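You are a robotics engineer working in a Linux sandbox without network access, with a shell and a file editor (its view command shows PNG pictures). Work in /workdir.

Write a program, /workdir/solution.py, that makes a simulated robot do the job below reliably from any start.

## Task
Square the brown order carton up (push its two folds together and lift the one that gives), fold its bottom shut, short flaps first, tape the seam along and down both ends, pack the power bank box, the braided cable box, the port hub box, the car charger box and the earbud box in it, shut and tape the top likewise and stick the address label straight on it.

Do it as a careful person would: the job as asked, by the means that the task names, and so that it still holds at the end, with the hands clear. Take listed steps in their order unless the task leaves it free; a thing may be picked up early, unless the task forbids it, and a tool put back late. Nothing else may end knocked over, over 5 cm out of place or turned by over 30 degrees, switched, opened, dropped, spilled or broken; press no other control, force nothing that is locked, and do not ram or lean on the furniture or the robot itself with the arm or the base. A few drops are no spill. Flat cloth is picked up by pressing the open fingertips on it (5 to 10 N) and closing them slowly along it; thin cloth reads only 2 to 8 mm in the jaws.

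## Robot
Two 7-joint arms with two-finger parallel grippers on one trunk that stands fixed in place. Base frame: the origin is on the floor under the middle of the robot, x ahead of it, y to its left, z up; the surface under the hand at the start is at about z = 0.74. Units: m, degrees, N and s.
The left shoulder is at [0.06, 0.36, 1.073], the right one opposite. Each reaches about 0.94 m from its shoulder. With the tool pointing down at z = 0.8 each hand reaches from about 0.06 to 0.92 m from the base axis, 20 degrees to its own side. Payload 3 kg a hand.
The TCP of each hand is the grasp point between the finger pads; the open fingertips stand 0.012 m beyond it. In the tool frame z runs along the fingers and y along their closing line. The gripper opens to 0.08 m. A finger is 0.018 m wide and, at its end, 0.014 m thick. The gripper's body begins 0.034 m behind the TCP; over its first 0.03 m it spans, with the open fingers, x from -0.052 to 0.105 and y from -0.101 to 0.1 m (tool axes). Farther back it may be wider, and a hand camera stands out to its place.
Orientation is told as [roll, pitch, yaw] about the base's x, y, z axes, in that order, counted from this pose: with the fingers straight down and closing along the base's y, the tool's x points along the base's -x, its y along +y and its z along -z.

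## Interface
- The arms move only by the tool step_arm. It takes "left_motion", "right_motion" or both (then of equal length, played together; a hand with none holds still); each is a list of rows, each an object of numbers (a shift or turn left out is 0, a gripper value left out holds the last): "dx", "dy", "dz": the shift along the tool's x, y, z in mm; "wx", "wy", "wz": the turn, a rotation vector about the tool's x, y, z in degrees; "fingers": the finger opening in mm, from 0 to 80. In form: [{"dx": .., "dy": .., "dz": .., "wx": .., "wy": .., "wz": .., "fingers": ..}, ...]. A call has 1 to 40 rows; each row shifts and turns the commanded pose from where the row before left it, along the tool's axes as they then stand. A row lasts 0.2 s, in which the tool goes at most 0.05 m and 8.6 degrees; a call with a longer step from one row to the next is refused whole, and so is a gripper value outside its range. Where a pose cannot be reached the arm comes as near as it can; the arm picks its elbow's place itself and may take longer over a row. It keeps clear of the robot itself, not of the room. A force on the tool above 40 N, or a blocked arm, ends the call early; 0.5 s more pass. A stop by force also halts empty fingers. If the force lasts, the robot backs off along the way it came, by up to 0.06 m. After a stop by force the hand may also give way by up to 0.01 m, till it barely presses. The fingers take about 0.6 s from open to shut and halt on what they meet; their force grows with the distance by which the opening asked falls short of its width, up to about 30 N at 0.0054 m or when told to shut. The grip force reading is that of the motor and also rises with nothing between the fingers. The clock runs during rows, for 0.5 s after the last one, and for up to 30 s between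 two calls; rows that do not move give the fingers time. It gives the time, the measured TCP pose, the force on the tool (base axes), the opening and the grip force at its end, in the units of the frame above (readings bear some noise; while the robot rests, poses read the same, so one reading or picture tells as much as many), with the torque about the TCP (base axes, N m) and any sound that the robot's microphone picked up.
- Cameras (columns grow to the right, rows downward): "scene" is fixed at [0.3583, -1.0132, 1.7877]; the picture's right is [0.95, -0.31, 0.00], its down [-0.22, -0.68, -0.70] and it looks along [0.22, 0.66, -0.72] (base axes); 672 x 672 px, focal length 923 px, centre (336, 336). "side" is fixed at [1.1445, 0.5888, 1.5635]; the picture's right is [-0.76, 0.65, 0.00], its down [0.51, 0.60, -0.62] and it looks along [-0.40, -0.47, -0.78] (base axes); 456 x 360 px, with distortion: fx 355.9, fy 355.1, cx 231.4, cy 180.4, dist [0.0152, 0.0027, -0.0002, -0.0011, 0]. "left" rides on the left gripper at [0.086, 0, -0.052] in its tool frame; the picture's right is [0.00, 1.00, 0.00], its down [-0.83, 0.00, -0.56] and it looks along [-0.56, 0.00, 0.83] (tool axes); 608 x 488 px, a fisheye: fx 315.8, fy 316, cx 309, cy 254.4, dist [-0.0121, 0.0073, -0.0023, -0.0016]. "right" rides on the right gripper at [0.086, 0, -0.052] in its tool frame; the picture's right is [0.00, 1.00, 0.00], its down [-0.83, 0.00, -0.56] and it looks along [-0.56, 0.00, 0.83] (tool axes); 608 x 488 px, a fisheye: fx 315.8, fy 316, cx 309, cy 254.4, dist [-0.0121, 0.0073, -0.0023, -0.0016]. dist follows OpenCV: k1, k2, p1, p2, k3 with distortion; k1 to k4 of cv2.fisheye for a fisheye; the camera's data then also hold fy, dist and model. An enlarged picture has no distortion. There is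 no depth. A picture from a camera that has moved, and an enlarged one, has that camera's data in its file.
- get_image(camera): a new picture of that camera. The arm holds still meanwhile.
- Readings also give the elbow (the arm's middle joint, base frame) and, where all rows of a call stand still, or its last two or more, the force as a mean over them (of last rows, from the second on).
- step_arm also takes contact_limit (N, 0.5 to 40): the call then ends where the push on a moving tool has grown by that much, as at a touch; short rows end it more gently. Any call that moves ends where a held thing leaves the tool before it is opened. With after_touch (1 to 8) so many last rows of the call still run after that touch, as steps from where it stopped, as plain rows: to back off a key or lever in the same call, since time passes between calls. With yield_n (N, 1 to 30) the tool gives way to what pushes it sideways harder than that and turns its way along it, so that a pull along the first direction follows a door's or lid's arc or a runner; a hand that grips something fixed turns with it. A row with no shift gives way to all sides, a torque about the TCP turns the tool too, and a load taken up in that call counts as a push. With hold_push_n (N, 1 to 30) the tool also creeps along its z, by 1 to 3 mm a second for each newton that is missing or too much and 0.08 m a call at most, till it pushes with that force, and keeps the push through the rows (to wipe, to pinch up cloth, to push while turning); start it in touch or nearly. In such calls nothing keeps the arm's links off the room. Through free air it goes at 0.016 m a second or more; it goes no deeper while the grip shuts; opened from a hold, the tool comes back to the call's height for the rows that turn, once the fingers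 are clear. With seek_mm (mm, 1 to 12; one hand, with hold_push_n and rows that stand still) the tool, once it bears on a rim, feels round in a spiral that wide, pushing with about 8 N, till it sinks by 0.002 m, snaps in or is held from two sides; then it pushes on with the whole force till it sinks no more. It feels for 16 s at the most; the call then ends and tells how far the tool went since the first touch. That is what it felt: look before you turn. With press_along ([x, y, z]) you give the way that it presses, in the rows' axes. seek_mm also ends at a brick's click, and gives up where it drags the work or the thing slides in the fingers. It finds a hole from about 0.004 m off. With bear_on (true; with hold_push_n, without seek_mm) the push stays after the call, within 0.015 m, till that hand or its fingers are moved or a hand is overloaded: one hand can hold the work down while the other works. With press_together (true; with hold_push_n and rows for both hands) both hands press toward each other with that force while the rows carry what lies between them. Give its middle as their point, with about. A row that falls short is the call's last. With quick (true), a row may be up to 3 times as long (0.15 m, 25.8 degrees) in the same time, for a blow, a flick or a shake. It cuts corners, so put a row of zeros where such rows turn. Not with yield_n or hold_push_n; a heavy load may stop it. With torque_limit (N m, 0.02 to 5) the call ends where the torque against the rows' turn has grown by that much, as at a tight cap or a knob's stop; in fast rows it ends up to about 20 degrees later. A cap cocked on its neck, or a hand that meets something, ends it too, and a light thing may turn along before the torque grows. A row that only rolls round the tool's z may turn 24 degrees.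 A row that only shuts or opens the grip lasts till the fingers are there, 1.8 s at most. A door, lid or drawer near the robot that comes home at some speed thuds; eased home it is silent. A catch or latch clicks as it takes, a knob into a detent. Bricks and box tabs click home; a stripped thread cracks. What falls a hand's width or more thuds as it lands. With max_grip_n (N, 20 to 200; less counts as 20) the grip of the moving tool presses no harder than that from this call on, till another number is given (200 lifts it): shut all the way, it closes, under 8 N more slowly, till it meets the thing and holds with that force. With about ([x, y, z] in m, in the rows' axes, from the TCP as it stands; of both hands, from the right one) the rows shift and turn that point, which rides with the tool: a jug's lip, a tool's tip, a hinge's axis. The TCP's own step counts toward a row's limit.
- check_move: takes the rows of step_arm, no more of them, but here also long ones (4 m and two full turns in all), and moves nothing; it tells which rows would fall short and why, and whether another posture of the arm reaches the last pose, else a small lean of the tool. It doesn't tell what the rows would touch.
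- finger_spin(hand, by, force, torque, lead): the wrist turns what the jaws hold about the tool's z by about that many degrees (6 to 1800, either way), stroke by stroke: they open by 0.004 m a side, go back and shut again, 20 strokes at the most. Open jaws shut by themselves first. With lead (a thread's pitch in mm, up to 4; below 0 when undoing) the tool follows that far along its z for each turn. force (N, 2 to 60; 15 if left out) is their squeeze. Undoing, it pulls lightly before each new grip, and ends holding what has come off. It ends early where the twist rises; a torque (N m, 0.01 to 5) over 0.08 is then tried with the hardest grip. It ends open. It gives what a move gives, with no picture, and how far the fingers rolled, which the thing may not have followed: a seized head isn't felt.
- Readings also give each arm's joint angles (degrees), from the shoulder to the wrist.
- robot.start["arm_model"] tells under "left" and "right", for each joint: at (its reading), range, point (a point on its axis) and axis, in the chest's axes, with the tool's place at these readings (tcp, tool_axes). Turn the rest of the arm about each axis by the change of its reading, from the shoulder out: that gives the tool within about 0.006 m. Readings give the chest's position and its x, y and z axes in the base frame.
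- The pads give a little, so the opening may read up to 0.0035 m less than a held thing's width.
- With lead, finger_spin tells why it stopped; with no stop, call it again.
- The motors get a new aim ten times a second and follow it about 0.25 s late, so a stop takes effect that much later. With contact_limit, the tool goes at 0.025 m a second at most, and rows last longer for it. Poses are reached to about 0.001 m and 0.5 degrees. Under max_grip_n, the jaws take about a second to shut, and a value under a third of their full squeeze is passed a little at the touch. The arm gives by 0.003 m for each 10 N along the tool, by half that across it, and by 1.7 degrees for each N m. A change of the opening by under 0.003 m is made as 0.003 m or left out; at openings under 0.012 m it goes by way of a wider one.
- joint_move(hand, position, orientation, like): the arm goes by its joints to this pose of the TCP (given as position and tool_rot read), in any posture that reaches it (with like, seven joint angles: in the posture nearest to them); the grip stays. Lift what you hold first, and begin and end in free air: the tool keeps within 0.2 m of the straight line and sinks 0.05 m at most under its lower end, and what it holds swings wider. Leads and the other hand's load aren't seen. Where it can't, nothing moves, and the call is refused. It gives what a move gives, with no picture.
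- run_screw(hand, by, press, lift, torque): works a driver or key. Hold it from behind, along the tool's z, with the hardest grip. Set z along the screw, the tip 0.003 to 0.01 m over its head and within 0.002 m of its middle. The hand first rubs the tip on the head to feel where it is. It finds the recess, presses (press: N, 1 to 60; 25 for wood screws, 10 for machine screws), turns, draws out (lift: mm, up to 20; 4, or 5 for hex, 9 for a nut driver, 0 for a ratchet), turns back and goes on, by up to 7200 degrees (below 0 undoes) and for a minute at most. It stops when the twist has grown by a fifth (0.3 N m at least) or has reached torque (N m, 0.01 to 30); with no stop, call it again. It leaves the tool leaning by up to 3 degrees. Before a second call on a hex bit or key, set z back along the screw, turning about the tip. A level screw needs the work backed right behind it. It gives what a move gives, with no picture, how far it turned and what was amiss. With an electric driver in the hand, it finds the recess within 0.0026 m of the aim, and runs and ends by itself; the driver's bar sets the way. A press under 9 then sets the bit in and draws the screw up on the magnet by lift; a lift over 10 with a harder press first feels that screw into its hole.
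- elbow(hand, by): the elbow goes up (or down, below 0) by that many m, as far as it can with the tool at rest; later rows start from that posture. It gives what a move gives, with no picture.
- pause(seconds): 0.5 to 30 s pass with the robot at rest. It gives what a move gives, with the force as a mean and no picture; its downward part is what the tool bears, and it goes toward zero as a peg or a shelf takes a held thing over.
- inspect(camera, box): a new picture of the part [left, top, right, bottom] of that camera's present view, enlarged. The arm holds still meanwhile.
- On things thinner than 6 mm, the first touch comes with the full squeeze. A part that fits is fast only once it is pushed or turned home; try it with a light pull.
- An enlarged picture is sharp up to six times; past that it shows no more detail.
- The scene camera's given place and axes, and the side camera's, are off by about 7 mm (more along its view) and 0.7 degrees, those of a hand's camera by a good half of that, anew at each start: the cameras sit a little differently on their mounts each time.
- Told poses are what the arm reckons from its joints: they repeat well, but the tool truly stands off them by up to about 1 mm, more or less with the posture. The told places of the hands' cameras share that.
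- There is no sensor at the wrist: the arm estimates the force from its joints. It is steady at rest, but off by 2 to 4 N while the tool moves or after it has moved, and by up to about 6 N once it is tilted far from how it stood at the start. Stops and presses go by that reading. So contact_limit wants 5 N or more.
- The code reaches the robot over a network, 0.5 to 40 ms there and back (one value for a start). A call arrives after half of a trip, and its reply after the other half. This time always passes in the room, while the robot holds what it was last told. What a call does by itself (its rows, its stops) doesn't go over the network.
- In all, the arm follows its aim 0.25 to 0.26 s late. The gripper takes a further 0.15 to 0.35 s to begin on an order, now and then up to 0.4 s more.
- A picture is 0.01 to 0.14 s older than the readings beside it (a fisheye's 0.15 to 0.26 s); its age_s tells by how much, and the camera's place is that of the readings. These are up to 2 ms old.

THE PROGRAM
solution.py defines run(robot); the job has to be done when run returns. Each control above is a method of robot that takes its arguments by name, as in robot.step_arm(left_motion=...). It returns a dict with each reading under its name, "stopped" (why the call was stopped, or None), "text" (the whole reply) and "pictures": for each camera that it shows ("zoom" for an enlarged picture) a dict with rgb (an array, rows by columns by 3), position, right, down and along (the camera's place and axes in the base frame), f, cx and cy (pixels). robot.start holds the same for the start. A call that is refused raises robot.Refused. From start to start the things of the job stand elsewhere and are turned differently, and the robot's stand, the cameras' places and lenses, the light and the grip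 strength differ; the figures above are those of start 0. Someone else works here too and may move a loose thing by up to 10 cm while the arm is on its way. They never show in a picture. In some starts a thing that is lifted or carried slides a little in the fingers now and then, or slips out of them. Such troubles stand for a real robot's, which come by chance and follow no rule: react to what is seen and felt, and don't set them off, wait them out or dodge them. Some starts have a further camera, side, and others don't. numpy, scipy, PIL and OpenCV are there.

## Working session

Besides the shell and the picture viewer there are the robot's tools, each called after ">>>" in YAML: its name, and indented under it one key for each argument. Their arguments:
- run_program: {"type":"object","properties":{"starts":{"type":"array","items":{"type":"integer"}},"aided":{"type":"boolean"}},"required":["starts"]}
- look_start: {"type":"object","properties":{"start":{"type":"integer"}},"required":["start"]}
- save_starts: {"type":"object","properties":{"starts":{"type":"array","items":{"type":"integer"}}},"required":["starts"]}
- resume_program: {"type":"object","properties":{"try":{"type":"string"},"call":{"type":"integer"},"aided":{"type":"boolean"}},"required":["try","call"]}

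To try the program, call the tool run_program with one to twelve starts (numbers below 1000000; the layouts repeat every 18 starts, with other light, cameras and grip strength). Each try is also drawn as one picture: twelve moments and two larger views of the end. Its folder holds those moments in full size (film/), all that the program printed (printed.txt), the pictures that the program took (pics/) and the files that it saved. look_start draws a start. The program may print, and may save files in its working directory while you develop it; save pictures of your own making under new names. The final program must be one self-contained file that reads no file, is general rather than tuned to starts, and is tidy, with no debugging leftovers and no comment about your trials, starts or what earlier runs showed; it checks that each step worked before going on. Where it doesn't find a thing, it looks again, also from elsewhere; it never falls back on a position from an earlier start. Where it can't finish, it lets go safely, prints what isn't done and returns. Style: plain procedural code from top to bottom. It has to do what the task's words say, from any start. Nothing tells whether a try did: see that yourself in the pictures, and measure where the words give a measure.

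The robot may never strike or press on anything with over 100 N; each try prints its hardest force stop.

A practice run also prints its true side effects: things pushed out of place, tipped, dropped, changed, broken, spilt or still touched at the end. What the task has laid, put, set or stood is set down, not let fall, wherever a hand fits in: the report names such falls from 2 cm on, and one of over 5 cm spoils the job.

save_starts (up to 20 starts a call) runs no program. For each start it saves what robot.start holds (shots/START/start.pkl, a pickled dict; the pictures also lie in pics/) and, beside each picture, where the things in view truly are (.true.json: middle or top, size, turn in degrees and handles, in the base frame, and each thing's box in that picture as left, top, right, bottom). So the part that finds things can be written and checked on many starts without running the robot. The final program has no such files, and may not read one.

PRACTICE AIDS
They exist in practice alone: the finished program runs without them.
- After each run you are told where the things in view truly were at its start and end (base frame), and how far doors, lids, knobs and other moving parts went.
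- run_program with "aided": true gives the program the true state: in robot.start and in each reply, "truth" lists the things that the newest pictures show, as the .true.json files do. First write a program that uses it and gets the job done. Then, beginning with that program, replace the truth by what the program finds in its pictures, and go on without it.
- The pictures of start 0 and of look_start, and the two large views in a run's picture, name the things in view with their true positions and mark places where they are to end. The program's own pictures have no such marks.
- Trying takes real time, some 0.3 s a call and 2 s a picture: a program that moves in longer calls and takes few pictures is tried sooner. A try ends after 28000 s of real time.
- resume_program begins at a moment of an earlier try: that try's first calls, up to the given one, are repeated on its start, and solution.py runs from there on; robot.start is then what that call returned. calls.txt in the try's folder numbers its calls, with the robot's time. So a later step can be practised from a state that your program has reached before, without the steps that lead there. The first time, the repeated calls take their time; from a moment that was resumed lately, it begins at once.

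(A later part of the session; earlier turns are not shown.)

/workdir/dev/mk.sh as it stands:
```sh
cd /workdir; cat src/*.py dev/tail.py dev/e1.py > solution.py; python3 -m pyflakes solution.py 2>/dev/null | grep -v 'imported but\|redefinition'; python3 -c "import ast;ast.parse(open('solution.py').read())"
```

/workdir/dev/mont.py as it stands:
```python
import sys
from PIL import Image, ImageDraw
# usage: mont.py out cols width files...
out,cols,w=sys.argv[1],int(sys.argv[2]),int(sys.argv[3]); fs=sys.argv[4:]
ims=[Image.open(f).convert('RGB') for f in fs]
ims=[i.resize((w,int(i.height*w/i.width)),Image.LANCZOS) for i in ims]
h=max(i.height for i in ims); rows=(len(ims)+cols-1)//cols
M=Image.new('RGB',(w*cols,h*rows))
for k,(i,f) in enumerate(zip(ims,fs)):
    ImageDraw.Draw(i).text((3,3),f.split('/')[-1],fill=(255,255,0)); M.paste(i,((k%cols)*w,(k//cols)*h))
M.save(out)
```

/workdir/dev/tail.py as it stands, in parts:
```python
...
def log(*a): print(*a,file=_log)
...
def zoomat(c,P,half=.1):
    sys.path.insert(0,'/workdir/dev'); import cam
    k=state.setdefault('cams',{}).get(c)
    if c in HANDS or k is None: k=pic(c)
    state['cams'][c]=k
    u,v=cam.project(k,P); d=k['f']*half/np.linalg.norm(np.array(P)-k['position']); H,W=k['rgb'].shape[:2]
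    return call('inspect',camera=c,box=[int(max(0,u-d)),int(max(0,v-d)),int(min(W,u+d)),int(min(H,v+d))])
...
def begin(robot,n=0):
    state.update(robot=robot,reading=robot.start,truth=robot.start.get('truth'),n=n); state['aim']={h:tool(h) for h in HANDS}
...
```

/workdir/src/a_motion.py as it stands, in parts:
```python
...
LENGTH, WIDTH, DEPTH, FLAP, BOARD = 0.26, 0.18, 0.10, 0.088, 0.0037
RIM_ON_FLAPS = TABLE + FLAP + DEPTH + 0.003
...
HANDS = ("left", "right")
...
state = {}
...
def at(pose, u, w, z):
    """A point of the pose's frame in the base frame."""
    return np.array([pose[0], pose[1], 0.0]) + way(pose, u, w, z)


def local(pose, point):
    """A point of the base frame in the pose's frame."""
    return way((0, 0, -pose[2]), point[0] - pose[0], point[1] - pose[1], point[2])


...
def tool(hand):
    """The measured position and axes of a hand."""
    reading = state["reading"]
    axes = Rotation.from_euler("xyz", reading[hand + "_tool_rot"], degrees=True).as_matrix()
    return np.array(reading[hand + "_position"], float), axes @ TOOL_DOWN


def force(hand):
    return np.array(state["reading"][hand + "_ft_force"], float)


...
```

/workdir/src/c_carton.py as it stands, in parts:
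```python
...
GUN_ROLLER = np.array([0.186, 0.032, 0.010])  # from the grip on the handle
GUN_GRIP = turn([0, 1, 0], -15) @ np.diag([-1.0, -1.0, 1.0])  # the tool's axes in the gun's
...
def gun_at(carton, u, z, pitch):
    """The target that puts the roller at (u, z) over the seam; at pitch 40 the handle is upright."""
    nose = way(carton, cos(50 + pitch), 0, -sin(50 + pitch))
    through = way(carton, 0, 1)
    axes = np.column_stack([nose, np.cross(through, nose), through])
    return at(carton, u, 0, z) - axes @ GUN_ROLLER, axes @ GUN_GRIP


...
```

View /workdir/v/a.png

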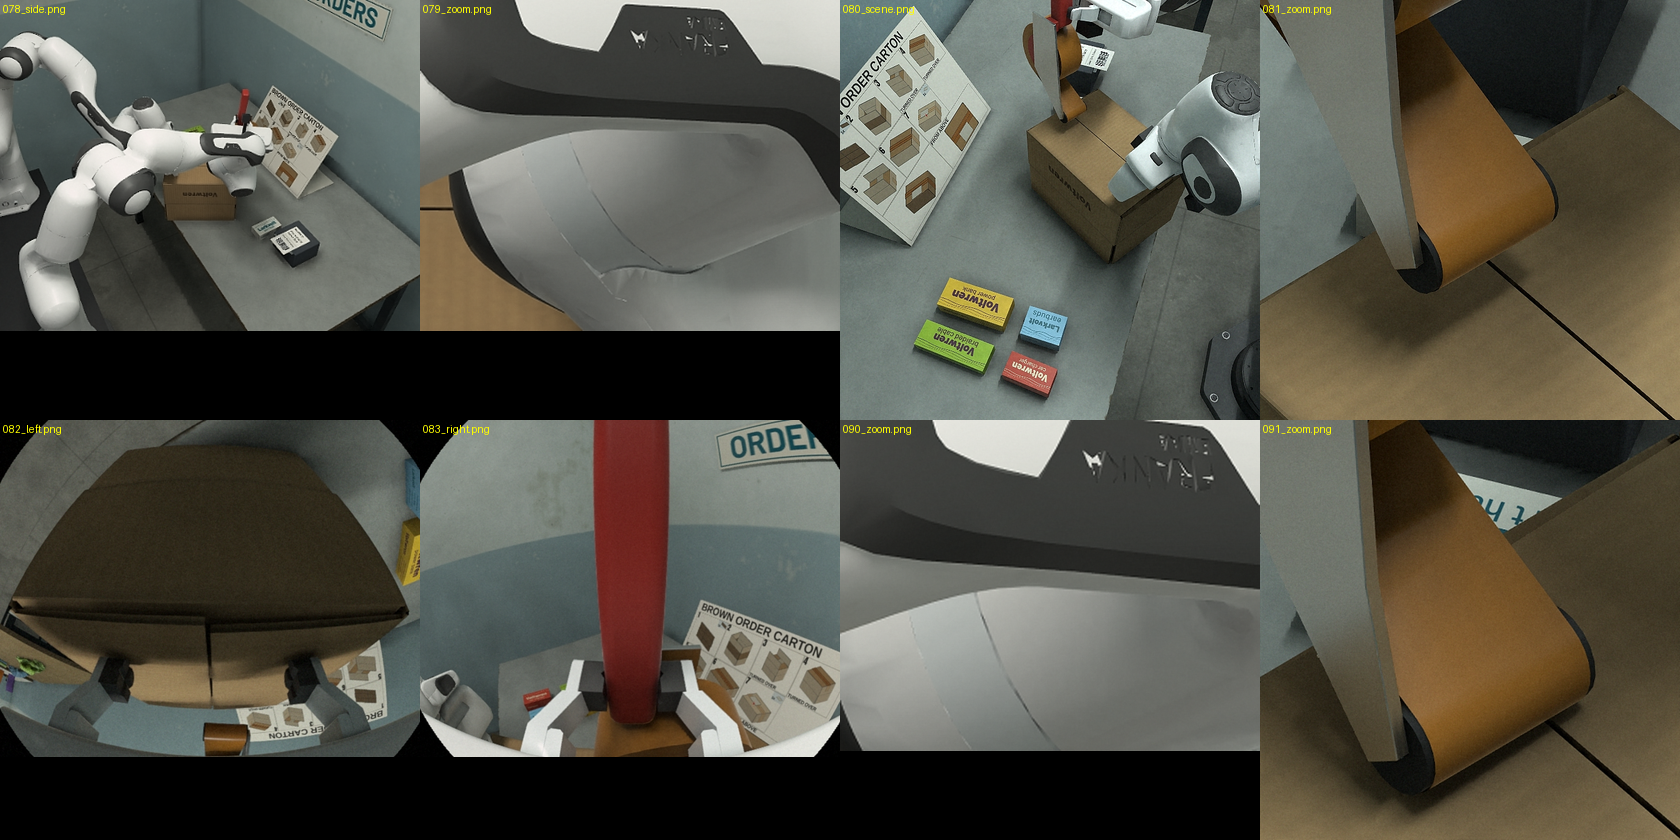

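```bash
cd /workdir; cat src/a_motion.py; echo ------; cat src/c_carton.py
```

```text
"""Make up the order carton, pack it, tape it and label it."""
import cv2
import numpy as np
from scipy.optimize import least_squares
from scipy.spatial.transform import Rotation

# Lengths are in metres and angles in degrees. A flat pose is (x, y, heading). It spans a frame
# with u along the heading, w to the left of u and z up from the floor.
TABLE = 0.74
LENGTH, WIDTH, DEPTH, FLAP, BOARD = 0.26, 0.18, 0.10, 0.088, 0.0037
RIM_ON_FLAPS = TABLE + FLAP + DEPTH + 0.003
RIM_ON_BOTTOM = TABLE + DEPTH + 0.004
WORK = np.array([0.672, -0.045, -30.0])  # both arms reach all round a carton that stands like this
HANDS = ("left", "right")
UP = np.array([0.0, 0.0, 1.0])
TOOL_DOWN = np.diag([-1.0, 1.0, -1.0])
TIP = 0.012  # the fingertips stand this far beyond the TCP

state = {}


class Failed(Exception):
    """A step could not be done."""


# ---------------------------------------------------------------- geometry

def unit(v):
    v = np.asarray(v, float)
    return v / np.linalg.norm(v)


def cos(angle):
    return np.cos(np.radians(angle))


def sin(angle):
    return np.sin(np.radians(angle))


def wrap(angle, period=360.0):
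    return (angle + period / 2) % period - period / 2


def turn(axis, angle):
    return Rotation.from_rotvec(unit(axis) * np.radians(angle)).as_matrix()


def way(pose, u, w, z=0.0):
    """A direction of the pose's frame in base axes."""
    c, s = cos(pose[2]), sin(pose[2])
    return np.array([u * c - w * s, u * s + w * c, z])


def at(pose, u, w, z):
    """A point of the pose's frame in the base frame."""
    return np.array([pose[0], pose[1], 0.0]) + way(pose, u, w, z)


def local(pose, point):
    """A point of the base frame in the pose's frame."""
    return way((0, 0, -pose[2]), point[0] - pose[0], point[1] - pose[1], point[2])


def shifted(pose, u, w, angle=0.0):
    return np.array([*at(pose, u, w, 0)[:2], pose[2] + angle])


def down(pose, camera, lean=(0, 0)):
    """Tool axes: fingers down, the camera toward (u, w), the wrist leaning toward (u, w)."""
    x = unit(way(pose, *camera))
    axes = np.column_stack([x, np.cross(-UP, x), -UP])
    angle = np.hypot(*lean)
    return turn(np.cross(UP, way(pose, *lean)), angle) @ axes if angle else axes


# ---------------------------------------------------------------- the arms

def call(name, **arguments):
    reply = getattr(state["robot"], name)(**arguments)
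    if "left_position" in reply:
        state["reading"] = reply
    return reply


def tool(hand):
    """The measured position and axes of a hand."""
    reading = state["reading"]
    axes = Rotation.from_euler("xyz", reading[hand + "_tool_rot"], degrees=True).as_matrix()
    return np.array(reading[hand + "_position"], float), axes @ TOOL_DOWN


def force(hand):
    return np.array(state["reading"][hand + "_ft_force"], float)


def opening(hand):
    return state["reading"][hand + "_width"]


def plan(targets, step, angle):
    """Rows that lead the hands together through lists of (position, axes[, fingers])."""
    now = {hand: state["aim"][hand] for hand in targets}
    rows = {hand: [] for hand in targets}
    for points in zip(*targets.values()):
        legs, count = {}, 1
        for hand, point in zip(targets, points):
            position, axes = now[hand]
            shift = np.zeros(3) if point[0] is None else point[0] - position
            spin = np.zeros(3) if point[1] is None else Rotation.from_matrix(axes.T @ point[1]).as_rotvec()
            legs[hand] = shift, spin, point[2] if len(point) > 2 else None
            count = max(count, np.linalg.norm(shift) / step, np.degrees(np.linalg.norm(spin)) / angle)
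        count = int(np.ceil(count - 1e-6))
        for hand, (shift, spin, fingers) in legs.items():
            position, axes = now[hand]
            for _ in range(count):
                values = [*(axes.T @ shift * 1000 / count), *(np.degrees(spin) / count)]
                row = dict(zip(("dx", "dy", "dz", "wx", "wy", "wz"), map(float, values)))
                if fingers is not None:
                    row["fingers"] = float(fingers)
                rows[hand].append(row)
                axes = axes @ Rotation.from_rotvec(spin / count).as_matrix()
            now[hand] = position + shift, axes
    return rows, now


def move(left=None, right=None, step=0.04, angle=8.0, touch=None):
    """Move the hands; with touch (N), end at a contact and tell whether there was one."""
    targets = {hand: points if isinstance(points, list) else [points]
               for hand, points in zip(HANDS, (left, right)) if points is not None}
    rows, end = plan(targets, step, angle)
    options = {"contact_limit": touch} if touch else {}
    for first in range(0, len(next(iter(rows.values()))), 40):
        reply = call("step_arm", **{hand + "_motion": rows[hand][first:first + 40] for hand in rows}, **options)
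        short = "out of reach" in reply["text"] or "would meet" in reply["text"]
        if reply["stopped"] or short:
            state["aim"].update({hand: tool(hand) for hand in rows})
            if touch and not short:
                return True
            raise Failed("a move fell short (%s)" % (reply["stopped"] or "out of reach"))
    state["aim"].update(end)
    return False


def move_both(pairs, **options):
    """Move both hands through a list of (left target, right target)."""
    return move([pair[0] for pair in pairs], [pair[1] for pair in pairs], **options)


def move_one(hand, points, **options):
    return move(**{hand: points}, **options)


def fingers(**openings):
    call("step_arm", **{hand + "_motion": [{"fingers": float(mm)}] for hand, mm in openings.items()})


def raised(hand, by, *jaws):
    """The target that lies this much above the hand's present aim."""
    return (state["aim"][hand][0] + by * UP, None, *jaws)


def above(target, by, *jaws):
    return (target[0] + by * UP, target[1], *(jaws or target[2:]))

------
# ---------------------------------------------------------------- opening the carton

def fold_targets(flat, spread, press, shift=0.0, roll=0.0, lean=0.0):
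    """Both hands' targets on the two folds of the lying tube, opened to the angle spread."""
    pivot = np.array([LENGTH / 2 + shift, TABLE + BOARD])
    low = pivot + LENGTH * np.array([-cos(roll), sin(roll)])
    high = pivot + WIDTH * np.array([cos(spread - roll), sin(spread - roll)])
    push = (press - 0.004 * sin(spread / 2)) * unit(high - low) * [1, roll > 0]
    low, high = low + push, high - push
    axes = down(flat, (-1, 0), (-lean, 0))
    left = at(flat, low[0], 0, low[1]) + axes @ [0.009, 0, -0.0098]
    right = at(flat, high[0] + 0.009, 0, high[1] + 0.0035)
    return (left, axes), (right, down(flat, (1, 0)))


def open_tube(flat):
    """Push the two folds together, lift the right one and work the creases well past square."""
    left = at(flat, -LENGTH / 2 - 0.013, 0, TABLE + 0.0135), down(flat, (-1, 0)), 60
    right = at(flat, LENGTH / 2 + WIDTH + 0.013, 0, TABLE + 0.0135), down(flat, (1, 0)), 60
    move([above(left, 0.1), above(left, 0.02)], [above(right, 0.1), above(right, 0.02)])
    move(left, right, step=0.01)
    lifting = [(2, 0.017), (6, 0.017), (12, 0.012), (20, 0.007), (30, 0.005), (40, 0.004)]
    move_both([fold_targets(flat, *point) for point in lifting], step=0.006)
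    working = [(42, 0.004, 0.08), (55, 0.004, 0.1, 3, 20), (70, 0.004, 0.1, 8, 30), (90, 0.004, 0.1, 16, 40),
               (110, 0.004, 0.1, 25, 50), (120, 0.004, 0.1, 30, 52), (130, 0.004, 0.1, 34, 54),
               (120, 0.002, 0.1, 30, 52), (110, 0.002, 0.1, 25, 50), (90, 0.002, 0.1, 14, 40),
               (70, 0.002, 0.1, 5, 28), (60, 0.002, 0.1, 2, 20), (48, -0.005, 0.1, 1, 15)]
    move_both([fold_targets(flat, *point) for point in working], step=0.012, angle=3)
    left, right = state["aim"]["left"][0], state["aim"]["right"][0]
    move([(left + way(flat, -0.01, 0, 0.06), None), (at(flat, -0.08, -0.14, 1.03), down(flat, (-1, 0)))],
         [(right + way(flat, 0.02, 0, 0.03), None), (np.array([0.62, -0.38, 1.05]), down(flat, (1, 0)))])
    return shifted(flat, 0.1, 0)


def stand_tube(lying, spread):
    """Pinch the upper bottom flap of the lying tube and stand the tube on its top flaps."""
    level = down(lying, (-1, 0), (0, -90))
    pinch = at(lying, WIDTH * cos(spread) - 0.06, -0.119, TABLE + 0.0056 + WIDTH * sin(spread))
    before = pinch + way(lying, 0, -0.07)
    move(left=[(before + way(lying, -0.06, 0, 0.1), down(lying, (-1, 0), (0, -45)), 50), (before, level)])
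    move(left=(pinch, level), step=0.02)
    fingers(left=0)
    place = np.array([0.675, 0.0, -50.0])
    ahead = np.array([0, 0, -90.0])
    move(left=[raised("left", 0.03), (np.array([0.61, 0.0, 0.99]), down(ahead, (-1, 0), (0, -90))),
               (np.array([0.68, 0.05, 1.09]), down(ahead, (-1, 0), (0, -45))),
               (np.array([0.72, 0.08, 1.08]), down(ahead, (-1, 0))),
               (at(place, -0.06, 0.092, 1.04), down(place, (-1, 0))),
               (at(place, -0.06, 0.092, 1.003), None)], step=0.02, angle=5)
    return place


def square_tube(place, spread):
    """With a long flap in each hand, shear the standing tube until it rests square."""
    def targets(pose, angle, z):
        offset = -WIDTH * cos(angle)
        back = max(0.0, offset) / 2
        return ((at(pose, -0.06 - back, 0.092, z), down(pose, (-1, 0))),
                (at(pose, 0.09 + offset - back, 0.092 - 0.184 * sin(angle), z), down(pose, (1, 0), (20, 0))))

    right = targets(place, spread, 1.004)[1]
    move(right=above(right, 0.07, 60))
    move(right=right, step=0.02)
    fingers(right=0)
    move_both([targets(place, angle, 1.01) for angle in np.linspace(spread, 133, 6)], step=0.015)
    call("pause", seconds=30)
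    path = [targets(place, angle, 1.01) for angle in (120, 105, 90)]
    path += [targets(place + (WORK - place) * part, 90, 1.01) for part in (0.25, 0.5, 0.75, 1)]
    move_both(path + [targets(WORK, 90, 1.002)], step=0.015)
    fingers(left=30, right=30)
    move(raised("left", 0.06), raised("right", 0.06))


# ---------------------------------------------------------------- folding the flaps

def on_flap(carton, rim, side, angle, reach, axes, along=0.0):
    """The target that puts the shut fingertips on the outside of a flap.

    side is the flap's outward direction (u, w), angle counts from upright toward shut,
    reach is the distance from the crease and along the shift along the crease.
    """
    out = way(carton, *side)
    normal, flap = out * cos(angle) + UP * sin(angle), UP * cos(angle) - out * sin(angle)
    crease = at(carton, side[0] * LENGTH / 2 + abs(side[1]) * along, side[1] * WIDTH / 2 + abs(side[0]) * along, rim)
    clear = 0.004 + 0.009 * abs(normal @ axes[:, 0]) + 0.014 * abs(normal @ axes[:, 1])
    return crease + reach * flap + clear * normal - TIP * axes[:, 2], axes


def splay_long_flaps(carton, rim):
    """Bend both long flaps outward at once, so that the hands have room."""
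    def targets(angle, reach, lean, jaws=50):
        pair = []
        for side in (1, -1):
            axes = down(carton, (-side, 0), (0, side * lean))
            touch = at(carton, 0, side * (WIDTH / 2 + reach * sin(angle)), rim + 0.003 + reach * cos(angle))
            outward = axes[:, 1] * np.sign(axes[:, 1] @ way(carton, 0, side))
            pair.append((touch - TIP * axes[:, 2] + outward * jaws / 2000, axes, jaws))
        return pair

    start = targets(-12, 0.065, 8, 70)
    move(above(start[0], 0.05), above(start[1], 0.05))
    move(*start, step=0.02)
    bend = [(0, 0.065, 8, 60), (15, 0.065, 5), (30, 0.065, 0), (45, 0.065, -5), (60, 0.065, -10), (75, 0.065, -10)]
    move_both([targets(*point) for point in bend], step=0.01)
    call("pause", seconds=3)
    move_both([targets(*point) for point in ((50, 0.065, -5), (25, 0.075, 0), (15, 0.115, 0))], step=0.02)


def crease_short_flaps(carton, rim):
    """Fold both short flaps in at once and well past level, so that they rest half shut."""
    def targets(angle, reach, part):
        left = down(carton, (0, -1), (-21 * part, 15 * part))
        right = down(carton, (0, -1), (16 * part - 10, -6))
        return (on_flap(carton, rim - 0.005, (-1, 0), angle, reach, left, 0.015),
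                on_flap(carton, rim - 0.005, (1, 0), angle, reach, right, 0.015))

    start = targets(-10, 0.074, 0)
    move(above(start[0], 0.04, 0), above(start[1], 0.04, 0))
    folding = [(-10, 0.074, 0), (0, 0.074, 0), (15, 0.072, 0.3), (30, 0.065, 0.6), (45, 0.058, 0.9), (60, 0.05, 1),
               (75, 0.044, 1), (90, 0.043, 1), (111, 0.043, 1)]
    move_both([targets(*point) for point in folding], step=0.008)
    call("pause", seconds=10)
    move_both([targets(*point) for point in ((80, 0.046, 1), (50, 0.055, 1), (25, 0.09, 0.6))], step=0.02)
    move(left=(at(carton, -0.04, 0.02, rim + 0.11), down(carton, (0, -1))),
         right=(at(carton, 0.1, -0.24, rim + 0.12), down(carton, (0, -1))))


def fold_long_flaps(carton, rim):
    """Hold the short flaps down with the left hand and fold the long ones over them."""
    holding = turn(way(carton, 1, 0), -35) @ turn(way(carton, 0, 1), -16) @ down(carton, (0, -1))

    def front(angle, reach=0.07, lean=58):
        return on_flap(carton, rim, (0, -1), angle, reach, down(carton, (0, -1), (0, -lean)), 0.01)

    def back(angle, reach=0.07, lean=55):
        return on_flap(carton, rim, (0, 1), angle, reach, down(carton, (0, -1), (0, lean)), -0.01)

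    start = front(-55)
    aside = start[0] + way(carton, 0, -0.03)
    move(left=(at(carton, 0.028, 0.015, rim + 0.08), holding, 80), right=(aside + 0.06 * UP, start[1], 0))
    move(left=(at(carton, 0.028, 0.015, rim - 0.002), None), right=(aside, None), step=0.01)
    move(right=[front(angle) for angle in (-55, -35, -20, -5, 10, 25, 40, 55, 66)], step=0.008)
    move(left=(state["aim"]["left"][0] + way(carton, 0, 0.02, 0.09), None), step=0.02)
    start = back(-55)
    aside = start[0] + way(carton, 0, 0.03)
    move(right=[front(angle) for angle in (80, 90, 96)], step=0.005)
    move(left=[(aside + 0.08 * UP, start[1], 0), (aside, None)], step=0.03)
    move(left=[back(angle) for angle in (-55, -35, -15, 5, 25, 45, 65, 80, 93)], step=0.008)
    call("pause", seconds=10)
    move([back(60), back(35, 0.09, 45), (at(carton, -0.06, 0.06, rim + 0.12), down(carton, (-1, -1), (-10, 15)))],
         [front(60), front(35, 0.09, 45), (at(carton, 0.05, -0.22, rim + 0.13), down(carton, (0, -1)))], step=0.02)


def hold_shut(carton, rim):
    """Press both long flaps down with the two fingers of the left hand."""
    holding = at(carton, -0.09, 0, rim + 0.013), down(carton, (-1, 0), (-20, 0)), 80
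    move(left=above(holding, 0.09))
    move(left=holding, step=0.01)


# ---------------------------------------------------------------- taping

# The gun's axes: u toward its nose, v across in its plane, and through it from the roll's open side.
GUN_ROLLER = np.array([0.186, 0.032, 0.010])  # from the grip on the handle
GUN_GRIP = turn([0, 1, 0], -15) @ np.diag([-1.0, -1.0, 1.0])  # the tool's axes in the gun's
ROLLER_RADIUS = 0.0125


def gun_lying(gun):
    """The target for the grip on the gun that lies with its handle at this flat pose."""
    axes = np.column_stack([way(gun, 1, 0), way(gun, 0, -1), -UP])
    return at(gun, 0, 0, TABLE + 0.041), axes @ GUN_GRIP


def gun_at(carton, u, z, pitch):
    """The target that puts the roller at (u, z) over the seam; at pitch 40 the handle is upright."""
    nose = way(carton, cos(50 + pitch), 0, -sin(50 + pitch))
    through = way(carton, 0, 1)
    axes = np.column_stack([nose, np.cross(through, nose), through])
    return at(carton, u, 0, z) - axes @ GUN_ROLLER, axes @ GUN_GRIP


def take_gun(gun):
    grip = gun_lying(gun)
    move(right=above(grip, 0.12, 45))
    move(right=grip, step=0.02)
    fingers(right=0)
    move(right=raised("right", 0.2), step=0.03)


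def gun_route():
    """Places between the gun's rest and the carton's far end."""
    return [(np.array([0.66, -0.38, 1.08]), down((0, 0, 0), (-1, -1))),
            (np.array([0.70, -0.28, 1.14]), down((0, 0, 0), (-1, 0.4), (-15, -25)))]


def tape_seam(carton, rim):
    """Roll tape up the far end, along the seam and down the near end, and cut it."""
    top, end = rim + 0.004, LENGTH / 2 + 0.004
    near = ROLLER_RADIUS - 0.003

    def corner(side, angle, pitch):
        return gun_at(carton, side * (end + near * cos(angle)), top + near * sin(angle), pitch)

    move(right=gun_route() + [gun_at(carton, end + 0.04, top + 0.02, 50), gun_at(carton, end + 0.03, top - 0.056, 58)])
    move(right=gun_at(carton, end + near, top - 0.056, 58), step=0.005)
    move(right=[corner(1, 0, 58), corner(1, 30, 56), corner(1, 60, 52), corner(1, 90, 48)], step=0.006, angle=3)
    move(right=gun_at(carton, 0.07, top + near, 45), step=0.008)
    anchor = at(carton, -0.03, 0.082, top + 0.011), down(carton, (0, 1), (0, 35)), 80
    move(left=[raised("left", 0.03), (at(carton, -0.09, 0.1, top + 0.07), down(carton, (-1, 1), (-15, 20))),
               above(anchor, 0.03)], step=0.02)
    move(left=anchor, step=0.006)
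    move(right=[gun_at(carton, -0.04, top + near, 42), gun_at(carton, -0.11, top + near, 25), corner(-1, 90, 15)],
         step=0.008, angle=3)
    move(right=[corner(-1, 60, 0), corner(-1, 30, -15), corner(-1, 0, -25)], step=0.006, angle=4)
    move(right=gun_at(carton, -end - near, top - 0.07, -25), step=0.006)
```

```bash
cd /workdir; cat dev/tail.py; echo ------; cat dev/e1.py; echo -----; cat dev/last.sh; echo ----; cat dev/cam.py; echo ----
```

```text
# ================= dev
import os, sys, time, json, pickle
np.set_printoptions(precision=4,suppress=True,linewidth=200)
_log=open('log.txt','a',buffering=1)
def log(*a): print(*a,file=_log)
def truth():
    t=state.get('truth') or []
    if isinstance(t,dict): t=t.get('things',t)
    return {x['name']:x for x in t}
def ang():
    T=truth(); o={}
    for n,t in T.items():
        if 'now' in t: o[n.split()[3][0]+n.split()[4][0].upper()]=round(t['now'])
    c=T.get('brown order carton inside')
    return ' '.join(f'{k}={v}' for k,v in sorted(o.items()) if v and k not in('bW','rW'))+(f" I={c['top']} y{c['yaw']}" if c else '')
_call=call
def call(name,**k):
    r=_call(name,**k); state['n']=state.get('n',0)+1
    if 'truth' in r: state['truth']=r['truth']
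    if 'left_position' in r and name not in('get_image','inspect'):
        f=sys._getframe(1)
        while f.f_code.co_name in('move','move_both','move_one','fingers','call'): f=f.f_back
        hs=[h for h in HANDS if h+'_motion' in k or k.get('hand')==h]
        s=f"#{state['n']} {f.f_code.co_name[:10]}:{f.f_lineno} t{r['t']:.0f} "
        for h in HANDS:
            F=r[h+'_ft_force']
            if h in hs or np.linalg.norm(F)>6:
                s+=f"{h[0].upper()}({F[0]:.0f},{F[1]:.0f},{F[2]:.0f})w{r[h+'_width']*1000:.0f} "
                if state.get('q') and h in hs: s+=f"{np.round(r[h+'_position'],3)} q{[int(x) for x in r[h+'_joint angles']]} "
        ex=[l for l in r['text'].split('\n') if not l.startswith(('left_','right_','t:','chest')) and 'joints allow' not in l]
        log(s+ang(),*( [str(ex)[:300]] if ex else []))
    return r
def pic(c): return call('get_image',camera=c)['pictures'][c]
def zoomat(c,P,half=.1):
    sys.path.insert(0,'/workdir/dev'); import cam
    k=state.setdefault('cams',{}).get(c)
    if c in HANDS or k is None: k=pic(c)
    state['cams'][c]=k
    u,v=cam.project(k,P); d=k['f']*half/np.linalg.norm(np.array(P)-k['position']); H,W=k['rgb'].shape[:2]
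    return call('inspect',camera=c,box=[int(max(0,u-d)),int(max(0,v-d)),int(min(W,u+d)),int(min(H,v+d))])
def T(name):
    for c in('scene','side','left','right'):
        pic(c)
        if name in truth(): return truth()[name]
    raise Failed('no truth '+name)
def t_carton():
    t=T('brown order carton inside'); c=np.array([*t['top'][:2],wrap(t['yaw']+30,180)-30]); log('  carton',c,ang()); return c
def t_gun():
    move(right=(np.array([.64,-.42,1.0]),down((0,0,0),(0,-1)),45)); pic('right'); t=truth()['red tape gun']; return shifted([*t['centre'][:2],t['yaw']],-.0442,-.0172)
def t_spread():
    for c in('scene','side','left','right'):
        pic(c)
        for n in('left wall','right wall','back wall'):
            t=truth().get('brown order carton '+n)
            if t: return 180-t['now'] if n=='back wall' else t['now']
def begin(robot,n=0):
    state.update(robot=robot,reading=robot.start,truth=robot.start.get('truth'),n=n); state['aim']={h:tool(h) for h in HANDS}
def run(robot):
    try: main(robot)
    except Failed as e: log('FAILED',e); pic('scene')
------
def fr(c):
    r=state['reading']; p,R=tool('right'); Rg=R@GUN_GRIP.T; o=np.array([*c[:2],0])
    return f"roller {local(c,p+Rg@GUN_ROLLER)} F {local(c,force('right')+o)} M {local(c,np.array(r['right_moment'])+o)}"
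def main(robot):
    begin(robot,53); state['q']=0;  rim=RIM_ON_FLAPS
    c=np.array([.668,-.033,-30]); top, end = rim + 0.004, LENGTH / 2 + 0.004
    state['aim']['right']=gun_at(c, end + 0.03, top - 0.056, 58); log(fr(c))
    move(right=gun_at(c,end+.03,top+.03,45)); move(right=gun_at(c,.09,top+.03,45)); log(fr(c))
    zoomat('side',at(c,.09,0,.96),.07); zoomat('scene',at(c,.09,0,.96),.07); pic('left'); pic('right'); log(truth().get('red tape gun'),tool('right'))
    for z in(.016,.013,.010,.007,.004,.001):
        move(right=gun_at(c,.09,top+z,45),step=.005); log(fr(c))
        if force('right')[2]>5: break
    zoomat('side',at(c,.09,0,.95),.05); zoomat('scene',at(c,.09,0,.95),.05)
-----
R=$(ls -d /workdir/runs/* | tail -1)
if [ "$1" = p ]; then shift; N=${1:-6}; python3 /workdir/dev/mont.py /workdir/v/a.png ${2:-3} ${3:-500} $(ls $R/pics/*.png | grep -v /000_ | tail -$N); else cat $R/log.txt; fi
----
import numpy as np, cv2, json
def load(png):
    c=json.load(open(png.replace('.png','.json'))); c['rgb']=cv2.imread(png)[:,:,::-1].copy(); return c
def basis(c):
    M=np.column_stack([c['right'],c['down'],c['along']]).astype(float); u,_,v=np.linalg.svd(M); return u@v
def project(c,P):
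    P=np.asarray(P,float); q=(P-np.array(c['position']))@basis(c); m=c.get('model')
    if m=='fisheye':
        r=np.hypot(q[...,0],q[...,1])+1e-12; t=np.arctan2(r,q[...,2]); k=c['dist']; t2=t*t
        s=t*(1+t2*(k[0]+t2*(k[1]+t2*(k[2]+t2*k[3]))))/r; x,y=q[...,0]*s,q[...,1]*s
    else:
        x,y=q[...,0]/q[...,2],q[...,1]/q[...,2]
        if m:
            k=c['dist']; r2=x*x+y*y; s=1+r2*(k[0]+r2*(k[1]+r2*k[4]))
            x,y=x*s+2*k[2]*x*y+k[3]*(r2+2*x*x),y*s+k[2]*(r2+2*y*y)+2*k[3]*x*y
    return np.stack([c['cx']+c['f']*x,c['cy']+c.get('fy',c['f'])*y],-1)
def ray(c,uv):
    uv=np.asarray(uv,float); x=(uv[...,0]-c['cx'])/c['f']; y=(uv[...,1]-c['cy'])/c.get('fy',c['f']); m=c.get('model')
    if m=='fisheye':
        d=np.hypot(x,y)+1e-12; t=d.copy(); k=c['dist']
        for _ in range(8):
            t2=t*t; t=d/(1+t2*(k[0]+t2*(k[1]+t2*(k[2]+t2*k[3]))))
        q=np.stack([x/d*np.sin(t),y/d*np.sin(t),np.cos(t)],-1)
    else: q=np.stack([x,y,np.ones_like(x)],-1)
    q=q@basis(c).T; return q/np.linalg.norm(q,axis=-1,keepdims=True)
def onz(c,uv,z):
    r=ray(c,uv); p=np.array(c['position']); return p+r*((z-p[2])/r[...,2])[...,None]
def ortho(c,x0,x1,y0,y1,z,res):
    X,Y=np.meshgrid(np.arange(x1,x0,-res),np.arange(y1,y0,-res),indexing='ij')
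    uv=project(c,np.stack([X,Y,np.full_like(X,z)],-1)).astype(np.float32)
    return cv2.remap(c['rgb'],uv[...,0]-.5,uv[...,1]-.5,cv2.INTER_LINEAR)
----
```

```bash
cd /workdir; python3 - <<'E'
s=open('dev/tail.py').read()
s=s.replace("def pic(c):","""_move=move
def move(left=None,right=None,**k):
    r=_move(left,right,**k)
    if state.get('d'):
        for h,p in zip(HANDS,(left,right)):
            if p is not None:
                P,R=tool(h); a=state['aim'][h]
                log('     d',h[0],np.round((P-a[0])*1000,1),np.round(np.degrees(Rotation.from_matrix(R@a[1].T).as_rotvec()),1))
    return r
def pic(c):""")
open('dev/tail.py','w').write(s)
E
cat > dev/e1.py <<'E'
def fr(c):
    r=state['reading']; p,R=tool('right'); Rg=R@GUN_GRIP.T; o=np.array([*c[:2],0])
    log(f"     roller {local(c,p+Rg@GUN_ROLLER)} F {np.round(local(c,force('right')+o),1)} M {np.round(local(c,np.array(r['right_moment'])+o),2)}")
def main(robot):
    begin(robot,53); state['q']=0; state['d']=1; rim=RIM_ON_FLAPS
    c=carton=np.array([.668,-.033,-30]); top, end = rim + 0.004, LENGTH / 2 + 0.004
    fr(c)
    move(right=gun_at(c, end + 0.03, top - 0.056, 58)); fr(c)
    for u in (.018,.014,.010,.006,.002):
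        move(right=gun_at(c,end+u,top-.056,58),step=.005); fr(c)
    zoomat('side',at(c,end,0,top-.03),.07)
    move(right=gun_at(c,end+.002,top-.03,58),step=.006); fr(c)
    move(right=gun_at(c,end+.002,top-.004,58),step=.006); fr(c)
    move(right=gun_at(c,end+.0,top+.003,56),step=.006); fr(c)
    move(right=gun_at(c,end-.004,top+.006,52),step=.006,angle=3); fr(c)
    move(right=gun_at(c,end-.012,top+.006,48),step=.006,angle=3); fr(c)
    move(right=gun_at(c,.07,top+.005,45),step=.006,angle=3); fr(c)
    zoomat('side',at(c,.1,0,top),.1); zoomat('scene',at(c,.1,0,top),.1); pic('left')
E
sh dev/mk.sh
```

```text
(no output)
```

>>> resume_program:
  try: "048"
  call: 53
  aided: true

```text
refused: try: one of 038_start11, 039_start11, 040_start11, 041_start11, 042_start11, 043_start11, 044_start11, 045_start11, 046_start11, 047_start11, 048_start11, 049_start11
```

```bash
cd /workdir; sh dev/last.sh; sh dev/last.sh p 6 3 500
```

```text
roller [0.1637 0.002  0.8811] F [-0.0598 -0.4964 -4.7   ] M [ 0.0519  0.3302 -0.07  ]
#54 main:451 t182 L(2,2,11)w79 R(-2,-0,-3)w22 bB=89 fB=89 lB=90 lW=88 rB=90 I=[0.668, -0.033, 0.926] y-30.0
#55 main:451 t184 L(1,3,11)w79 R(-3,-1,-4)w22 bB=89 fB=89 lB=90 lW=88 rB=90 I=[0.668, -0.033, 0.926] y-30.0
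roller [0.0901 0.0013 0.9693] F [-1.9883 -1.9562 -4.3   ] M [-0.0428  0.4141 -0.31  ]
{'name': 'red tape gun', 'centre': [0.803, -0.103, 1.106], 'size': [0.307, 0.125, 0.058], 'yaw': 114.0, 'tilt': 94, 'foot_top_z': [0.946, 1.267], 'handles': [[0.793, -0.105, 1.201]]} (array([ 0.784 , -0.1113,  1.1514]), array([[-0.0531,  0.8633,  0.5019],
       [-0.2756, -0.4957,  0.8236],
       [ 0.9598, -0.0946,  0.2642]]))
#62 main:454 t185 L(1,3,12)w79 R(-3,-1,-4)w22 bB=89 fB=89 lB=90 lW=88 rB=90 I=[0.668, -0.033, 0.926] y-30.0
roller [0.0902 0.0018 0.9557] F [-2.4713 -2.1196 -3.7   ] M [-0.0934  0.3618 -0.23  ]
#63 main:454 t186 L(1,3,11)w79 R(-1,-1,-4)w22 bB=89 fB=89 lB=90 lW=88 rB=90 I=[0.668, -0.033, 0.926] y-30.0
roller [0.0903 0.0017 0.9524] F [-0.2294 -1.4026 -3.5   ] M [-0.0921  0.3394 -0.04  ]
#64 main:454 t186 L(1,3,11)w79 R(-3,-1,-4)w22 bB=89 fB=89 lB=90 lW=88 rB=90 I=[0.668, -0.033, 0.926] y-30.0
roller [0.09   0.0014 0.9495] F [-1.7383 -2.3892 -4.2   ] M [-0.0241  0.4018 -0.18  ]
#65 main:454 t188 L(1,2,10)w79 R(-2,-2,-4)w22 bB=90 fB=90 lB=90 lW=88 rB=90 I=[0.668, -0.033, 0.926] y-30.0
roller [0.0887 0.0015 0.946 ] F [-0.6088 -2.5454 -3.5   ] M [ 0.0475  0.4777 -0.11  ]
#66 main:454 t188 L(2,2,9)w79 R(-1,-3,2)w22 bB=90 fB=90 lB=90 lW=88 rB=90 I=[0.668, -0.033, 0.926] y-30.0
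roller [0.0885 0.0019 0.9451] F [ 0.484  -2.8383  2.    ] M [ 0.0444  0.603  -0.09  ]
#67 main:454 t189 L(2,2,9)w79 R(-1,-3,7)w22 bB=90 fB=90 lB=90 lW=88 rB=90 I=[0.668, -0.033, 0.926] y-30.0
roller [0.0882 0.0022 0.9448] F [ 1.0438 -3.2079  6.8   ] M [ 0.0301  0.7679 -0.06  ]
```

>>> resume_program:
  try: "048_start11"
  call: 53
  aided: true

```text
start 11: the program ran to its end; ended at 195 s after 18 calls; force stops 0; side effects: order carton back bottom is still touched; order carton front bottom is still touched; order gun is still touched; picture: runs/050_start11/film.png
truly, at the start (base frame, m): brown order carton middle [0.73, 0.09, 0.742], turned -90.0 degrees; power bank box middle [0.825, 0.285, 0.758], turned 1.0 degrees; brown order carton inside top [0.685, 0.09, 0.833], turned -90.0 degrees; braided cable box middle [0.83, 0.372, 0.753], turned -1.0 degrees; port hub box middle [0.81, -0.28, 0.754], turned 1.0 degrees; car charger box middle [0.68, 0.372, 0.758], turned -2.0 degrees; earbud box middle [0.685, 0.285, 0.759], turned 2.0 degrees; address label middle [0.815, -0.405, 0.815], turned -90.0 degrees; brown order carton left bottom flap middle [0.638, 0.13, 0.749], turned to 0.0 degrees (shut 90.0, open 0.0); brown order carton back bottom flap middle [0.634, -0.09, 0.752], turned to 0.0 degrees (shut 90.0, open 0.0); brown order carton right bottom flap middle [0.638, -0.13, 0.745], turned to -0.0 degrees (shut 90.0, open 0.0); brown order carton front bottom flap middle [0.634, 0.09, 0.742], turned to 0.0 degrees (shut 90.0, open 0.0); brown order carton back wall middle [0.73, -0.09, 0.752], turned to 178.0 degrees (shut 90.0, open 0.0); brown order carton left wall middle [0.73, 0.13, 0.749], turned to 2.0 degrees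 (shut 90.0, open 0.0); brown order carton back top flap middle [0.826, -0.09, 0.752], turned to 0.0 degrees (shut 90.0, open 0.0); red tape gun middle [0.646, -0.416, 0.769], turned 92.0 degrees
truly, at the end (base frame, m): brown order carton middle [0.622, -0.112, 0.882], turned -30.0 degrees; power bank box middle [0.825, 0.285, 0.758], turned 1.0 degrees; brown order carton inside top [0.667, -0.032, 0.927], turned -30.0 degrees; braided cable box middle [0.83, 0.372, 0.753], turned -1.0 degrees; port hub box middle [0.81, -0.28, 0.754], turned 1.0 degrees; car charger box middle [0.68, 0.372, 0.758], turned -2.0 degrees; earbud box middle [0.685, 0.285, 0.759], turned 2.0 degrees; address label middle [0.815, -0.405, 0.815], turned -90.0 degrees; brown order carton left bottom flap middle [0.594, 0.008, 0.929], turned to 89.7 degrees (shut 90.0, open 0.0); brown order carton left wall middle [0.556, 0.032, 0.881], turned to 88.3 degrees (shut 90.0, open 0.0); red tape gun middle [0.804, -0.107, 1.076], turned -31.0 degrees; brown order carton front bottom flap middle [0.644, -0.072, 0.933], turned to 89.1 degrees (shut 90.0, open 0.0); brown order carton back bottom flap middle [0.695, 0.005, 0.933], turned to 89.0 degrees (shut 90.0, open 0.0); brown order carton back wall middle [0.718, 0.044, 0.882], turned to 91.7 degrees (shut 90.0, open 0.0); brown order carton left top flap middle [0.556, 0.032, 0.789], turned to 0.0 degrees (shut 90.0, open 0.0); brown order carton right bottom flap middle [0.745, -0.076, 0.929], turned to 89.7 degrees (shut 90.0, open 0.0)
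truly, parts that move: brown order carton left bottom flap turns from 90 (shut) to 0 (open) degrees: 0 at the start, 0 to 89.7 on the way, 89.7 at the end; brown order carton back bottom flap turns from 90 (shut) to 0 (open) degrees: 0 at the start, 0 to 89 on the way, 89 at the end; brown order carton right bottom flap turns from 90 (shut) to 0 (open) degrees: -0 at the start, -0 to 89.7 on the way, 89.7 at the end; brown order carton front bottom flap turns from 90 (shut) to 0 (open) degrees: 0 at the start, 0 to 89.1 on the way, 89.1 at the end; brown order carton back wall turns from 90 (shut) to 0 (open) degrees: 178 at the start, 91.6 to 178 on the way, 91.7 at the end; brown order carton left wall turns from 90 (shut) to 0 (open) degrees: 2 at the start, 2 to 88.4 on the way, 88.3 at the end; brown order carton back top flap turns from 90 (shut) to 0 (open) degrees: 0 at the start, 0 to 0 on the way, 0 at the end; brown order carton left top flap turns from 90 (shut) to 0 (open) degrees: 0 at the start, 0 to 0 on the way, 0 at the end
```

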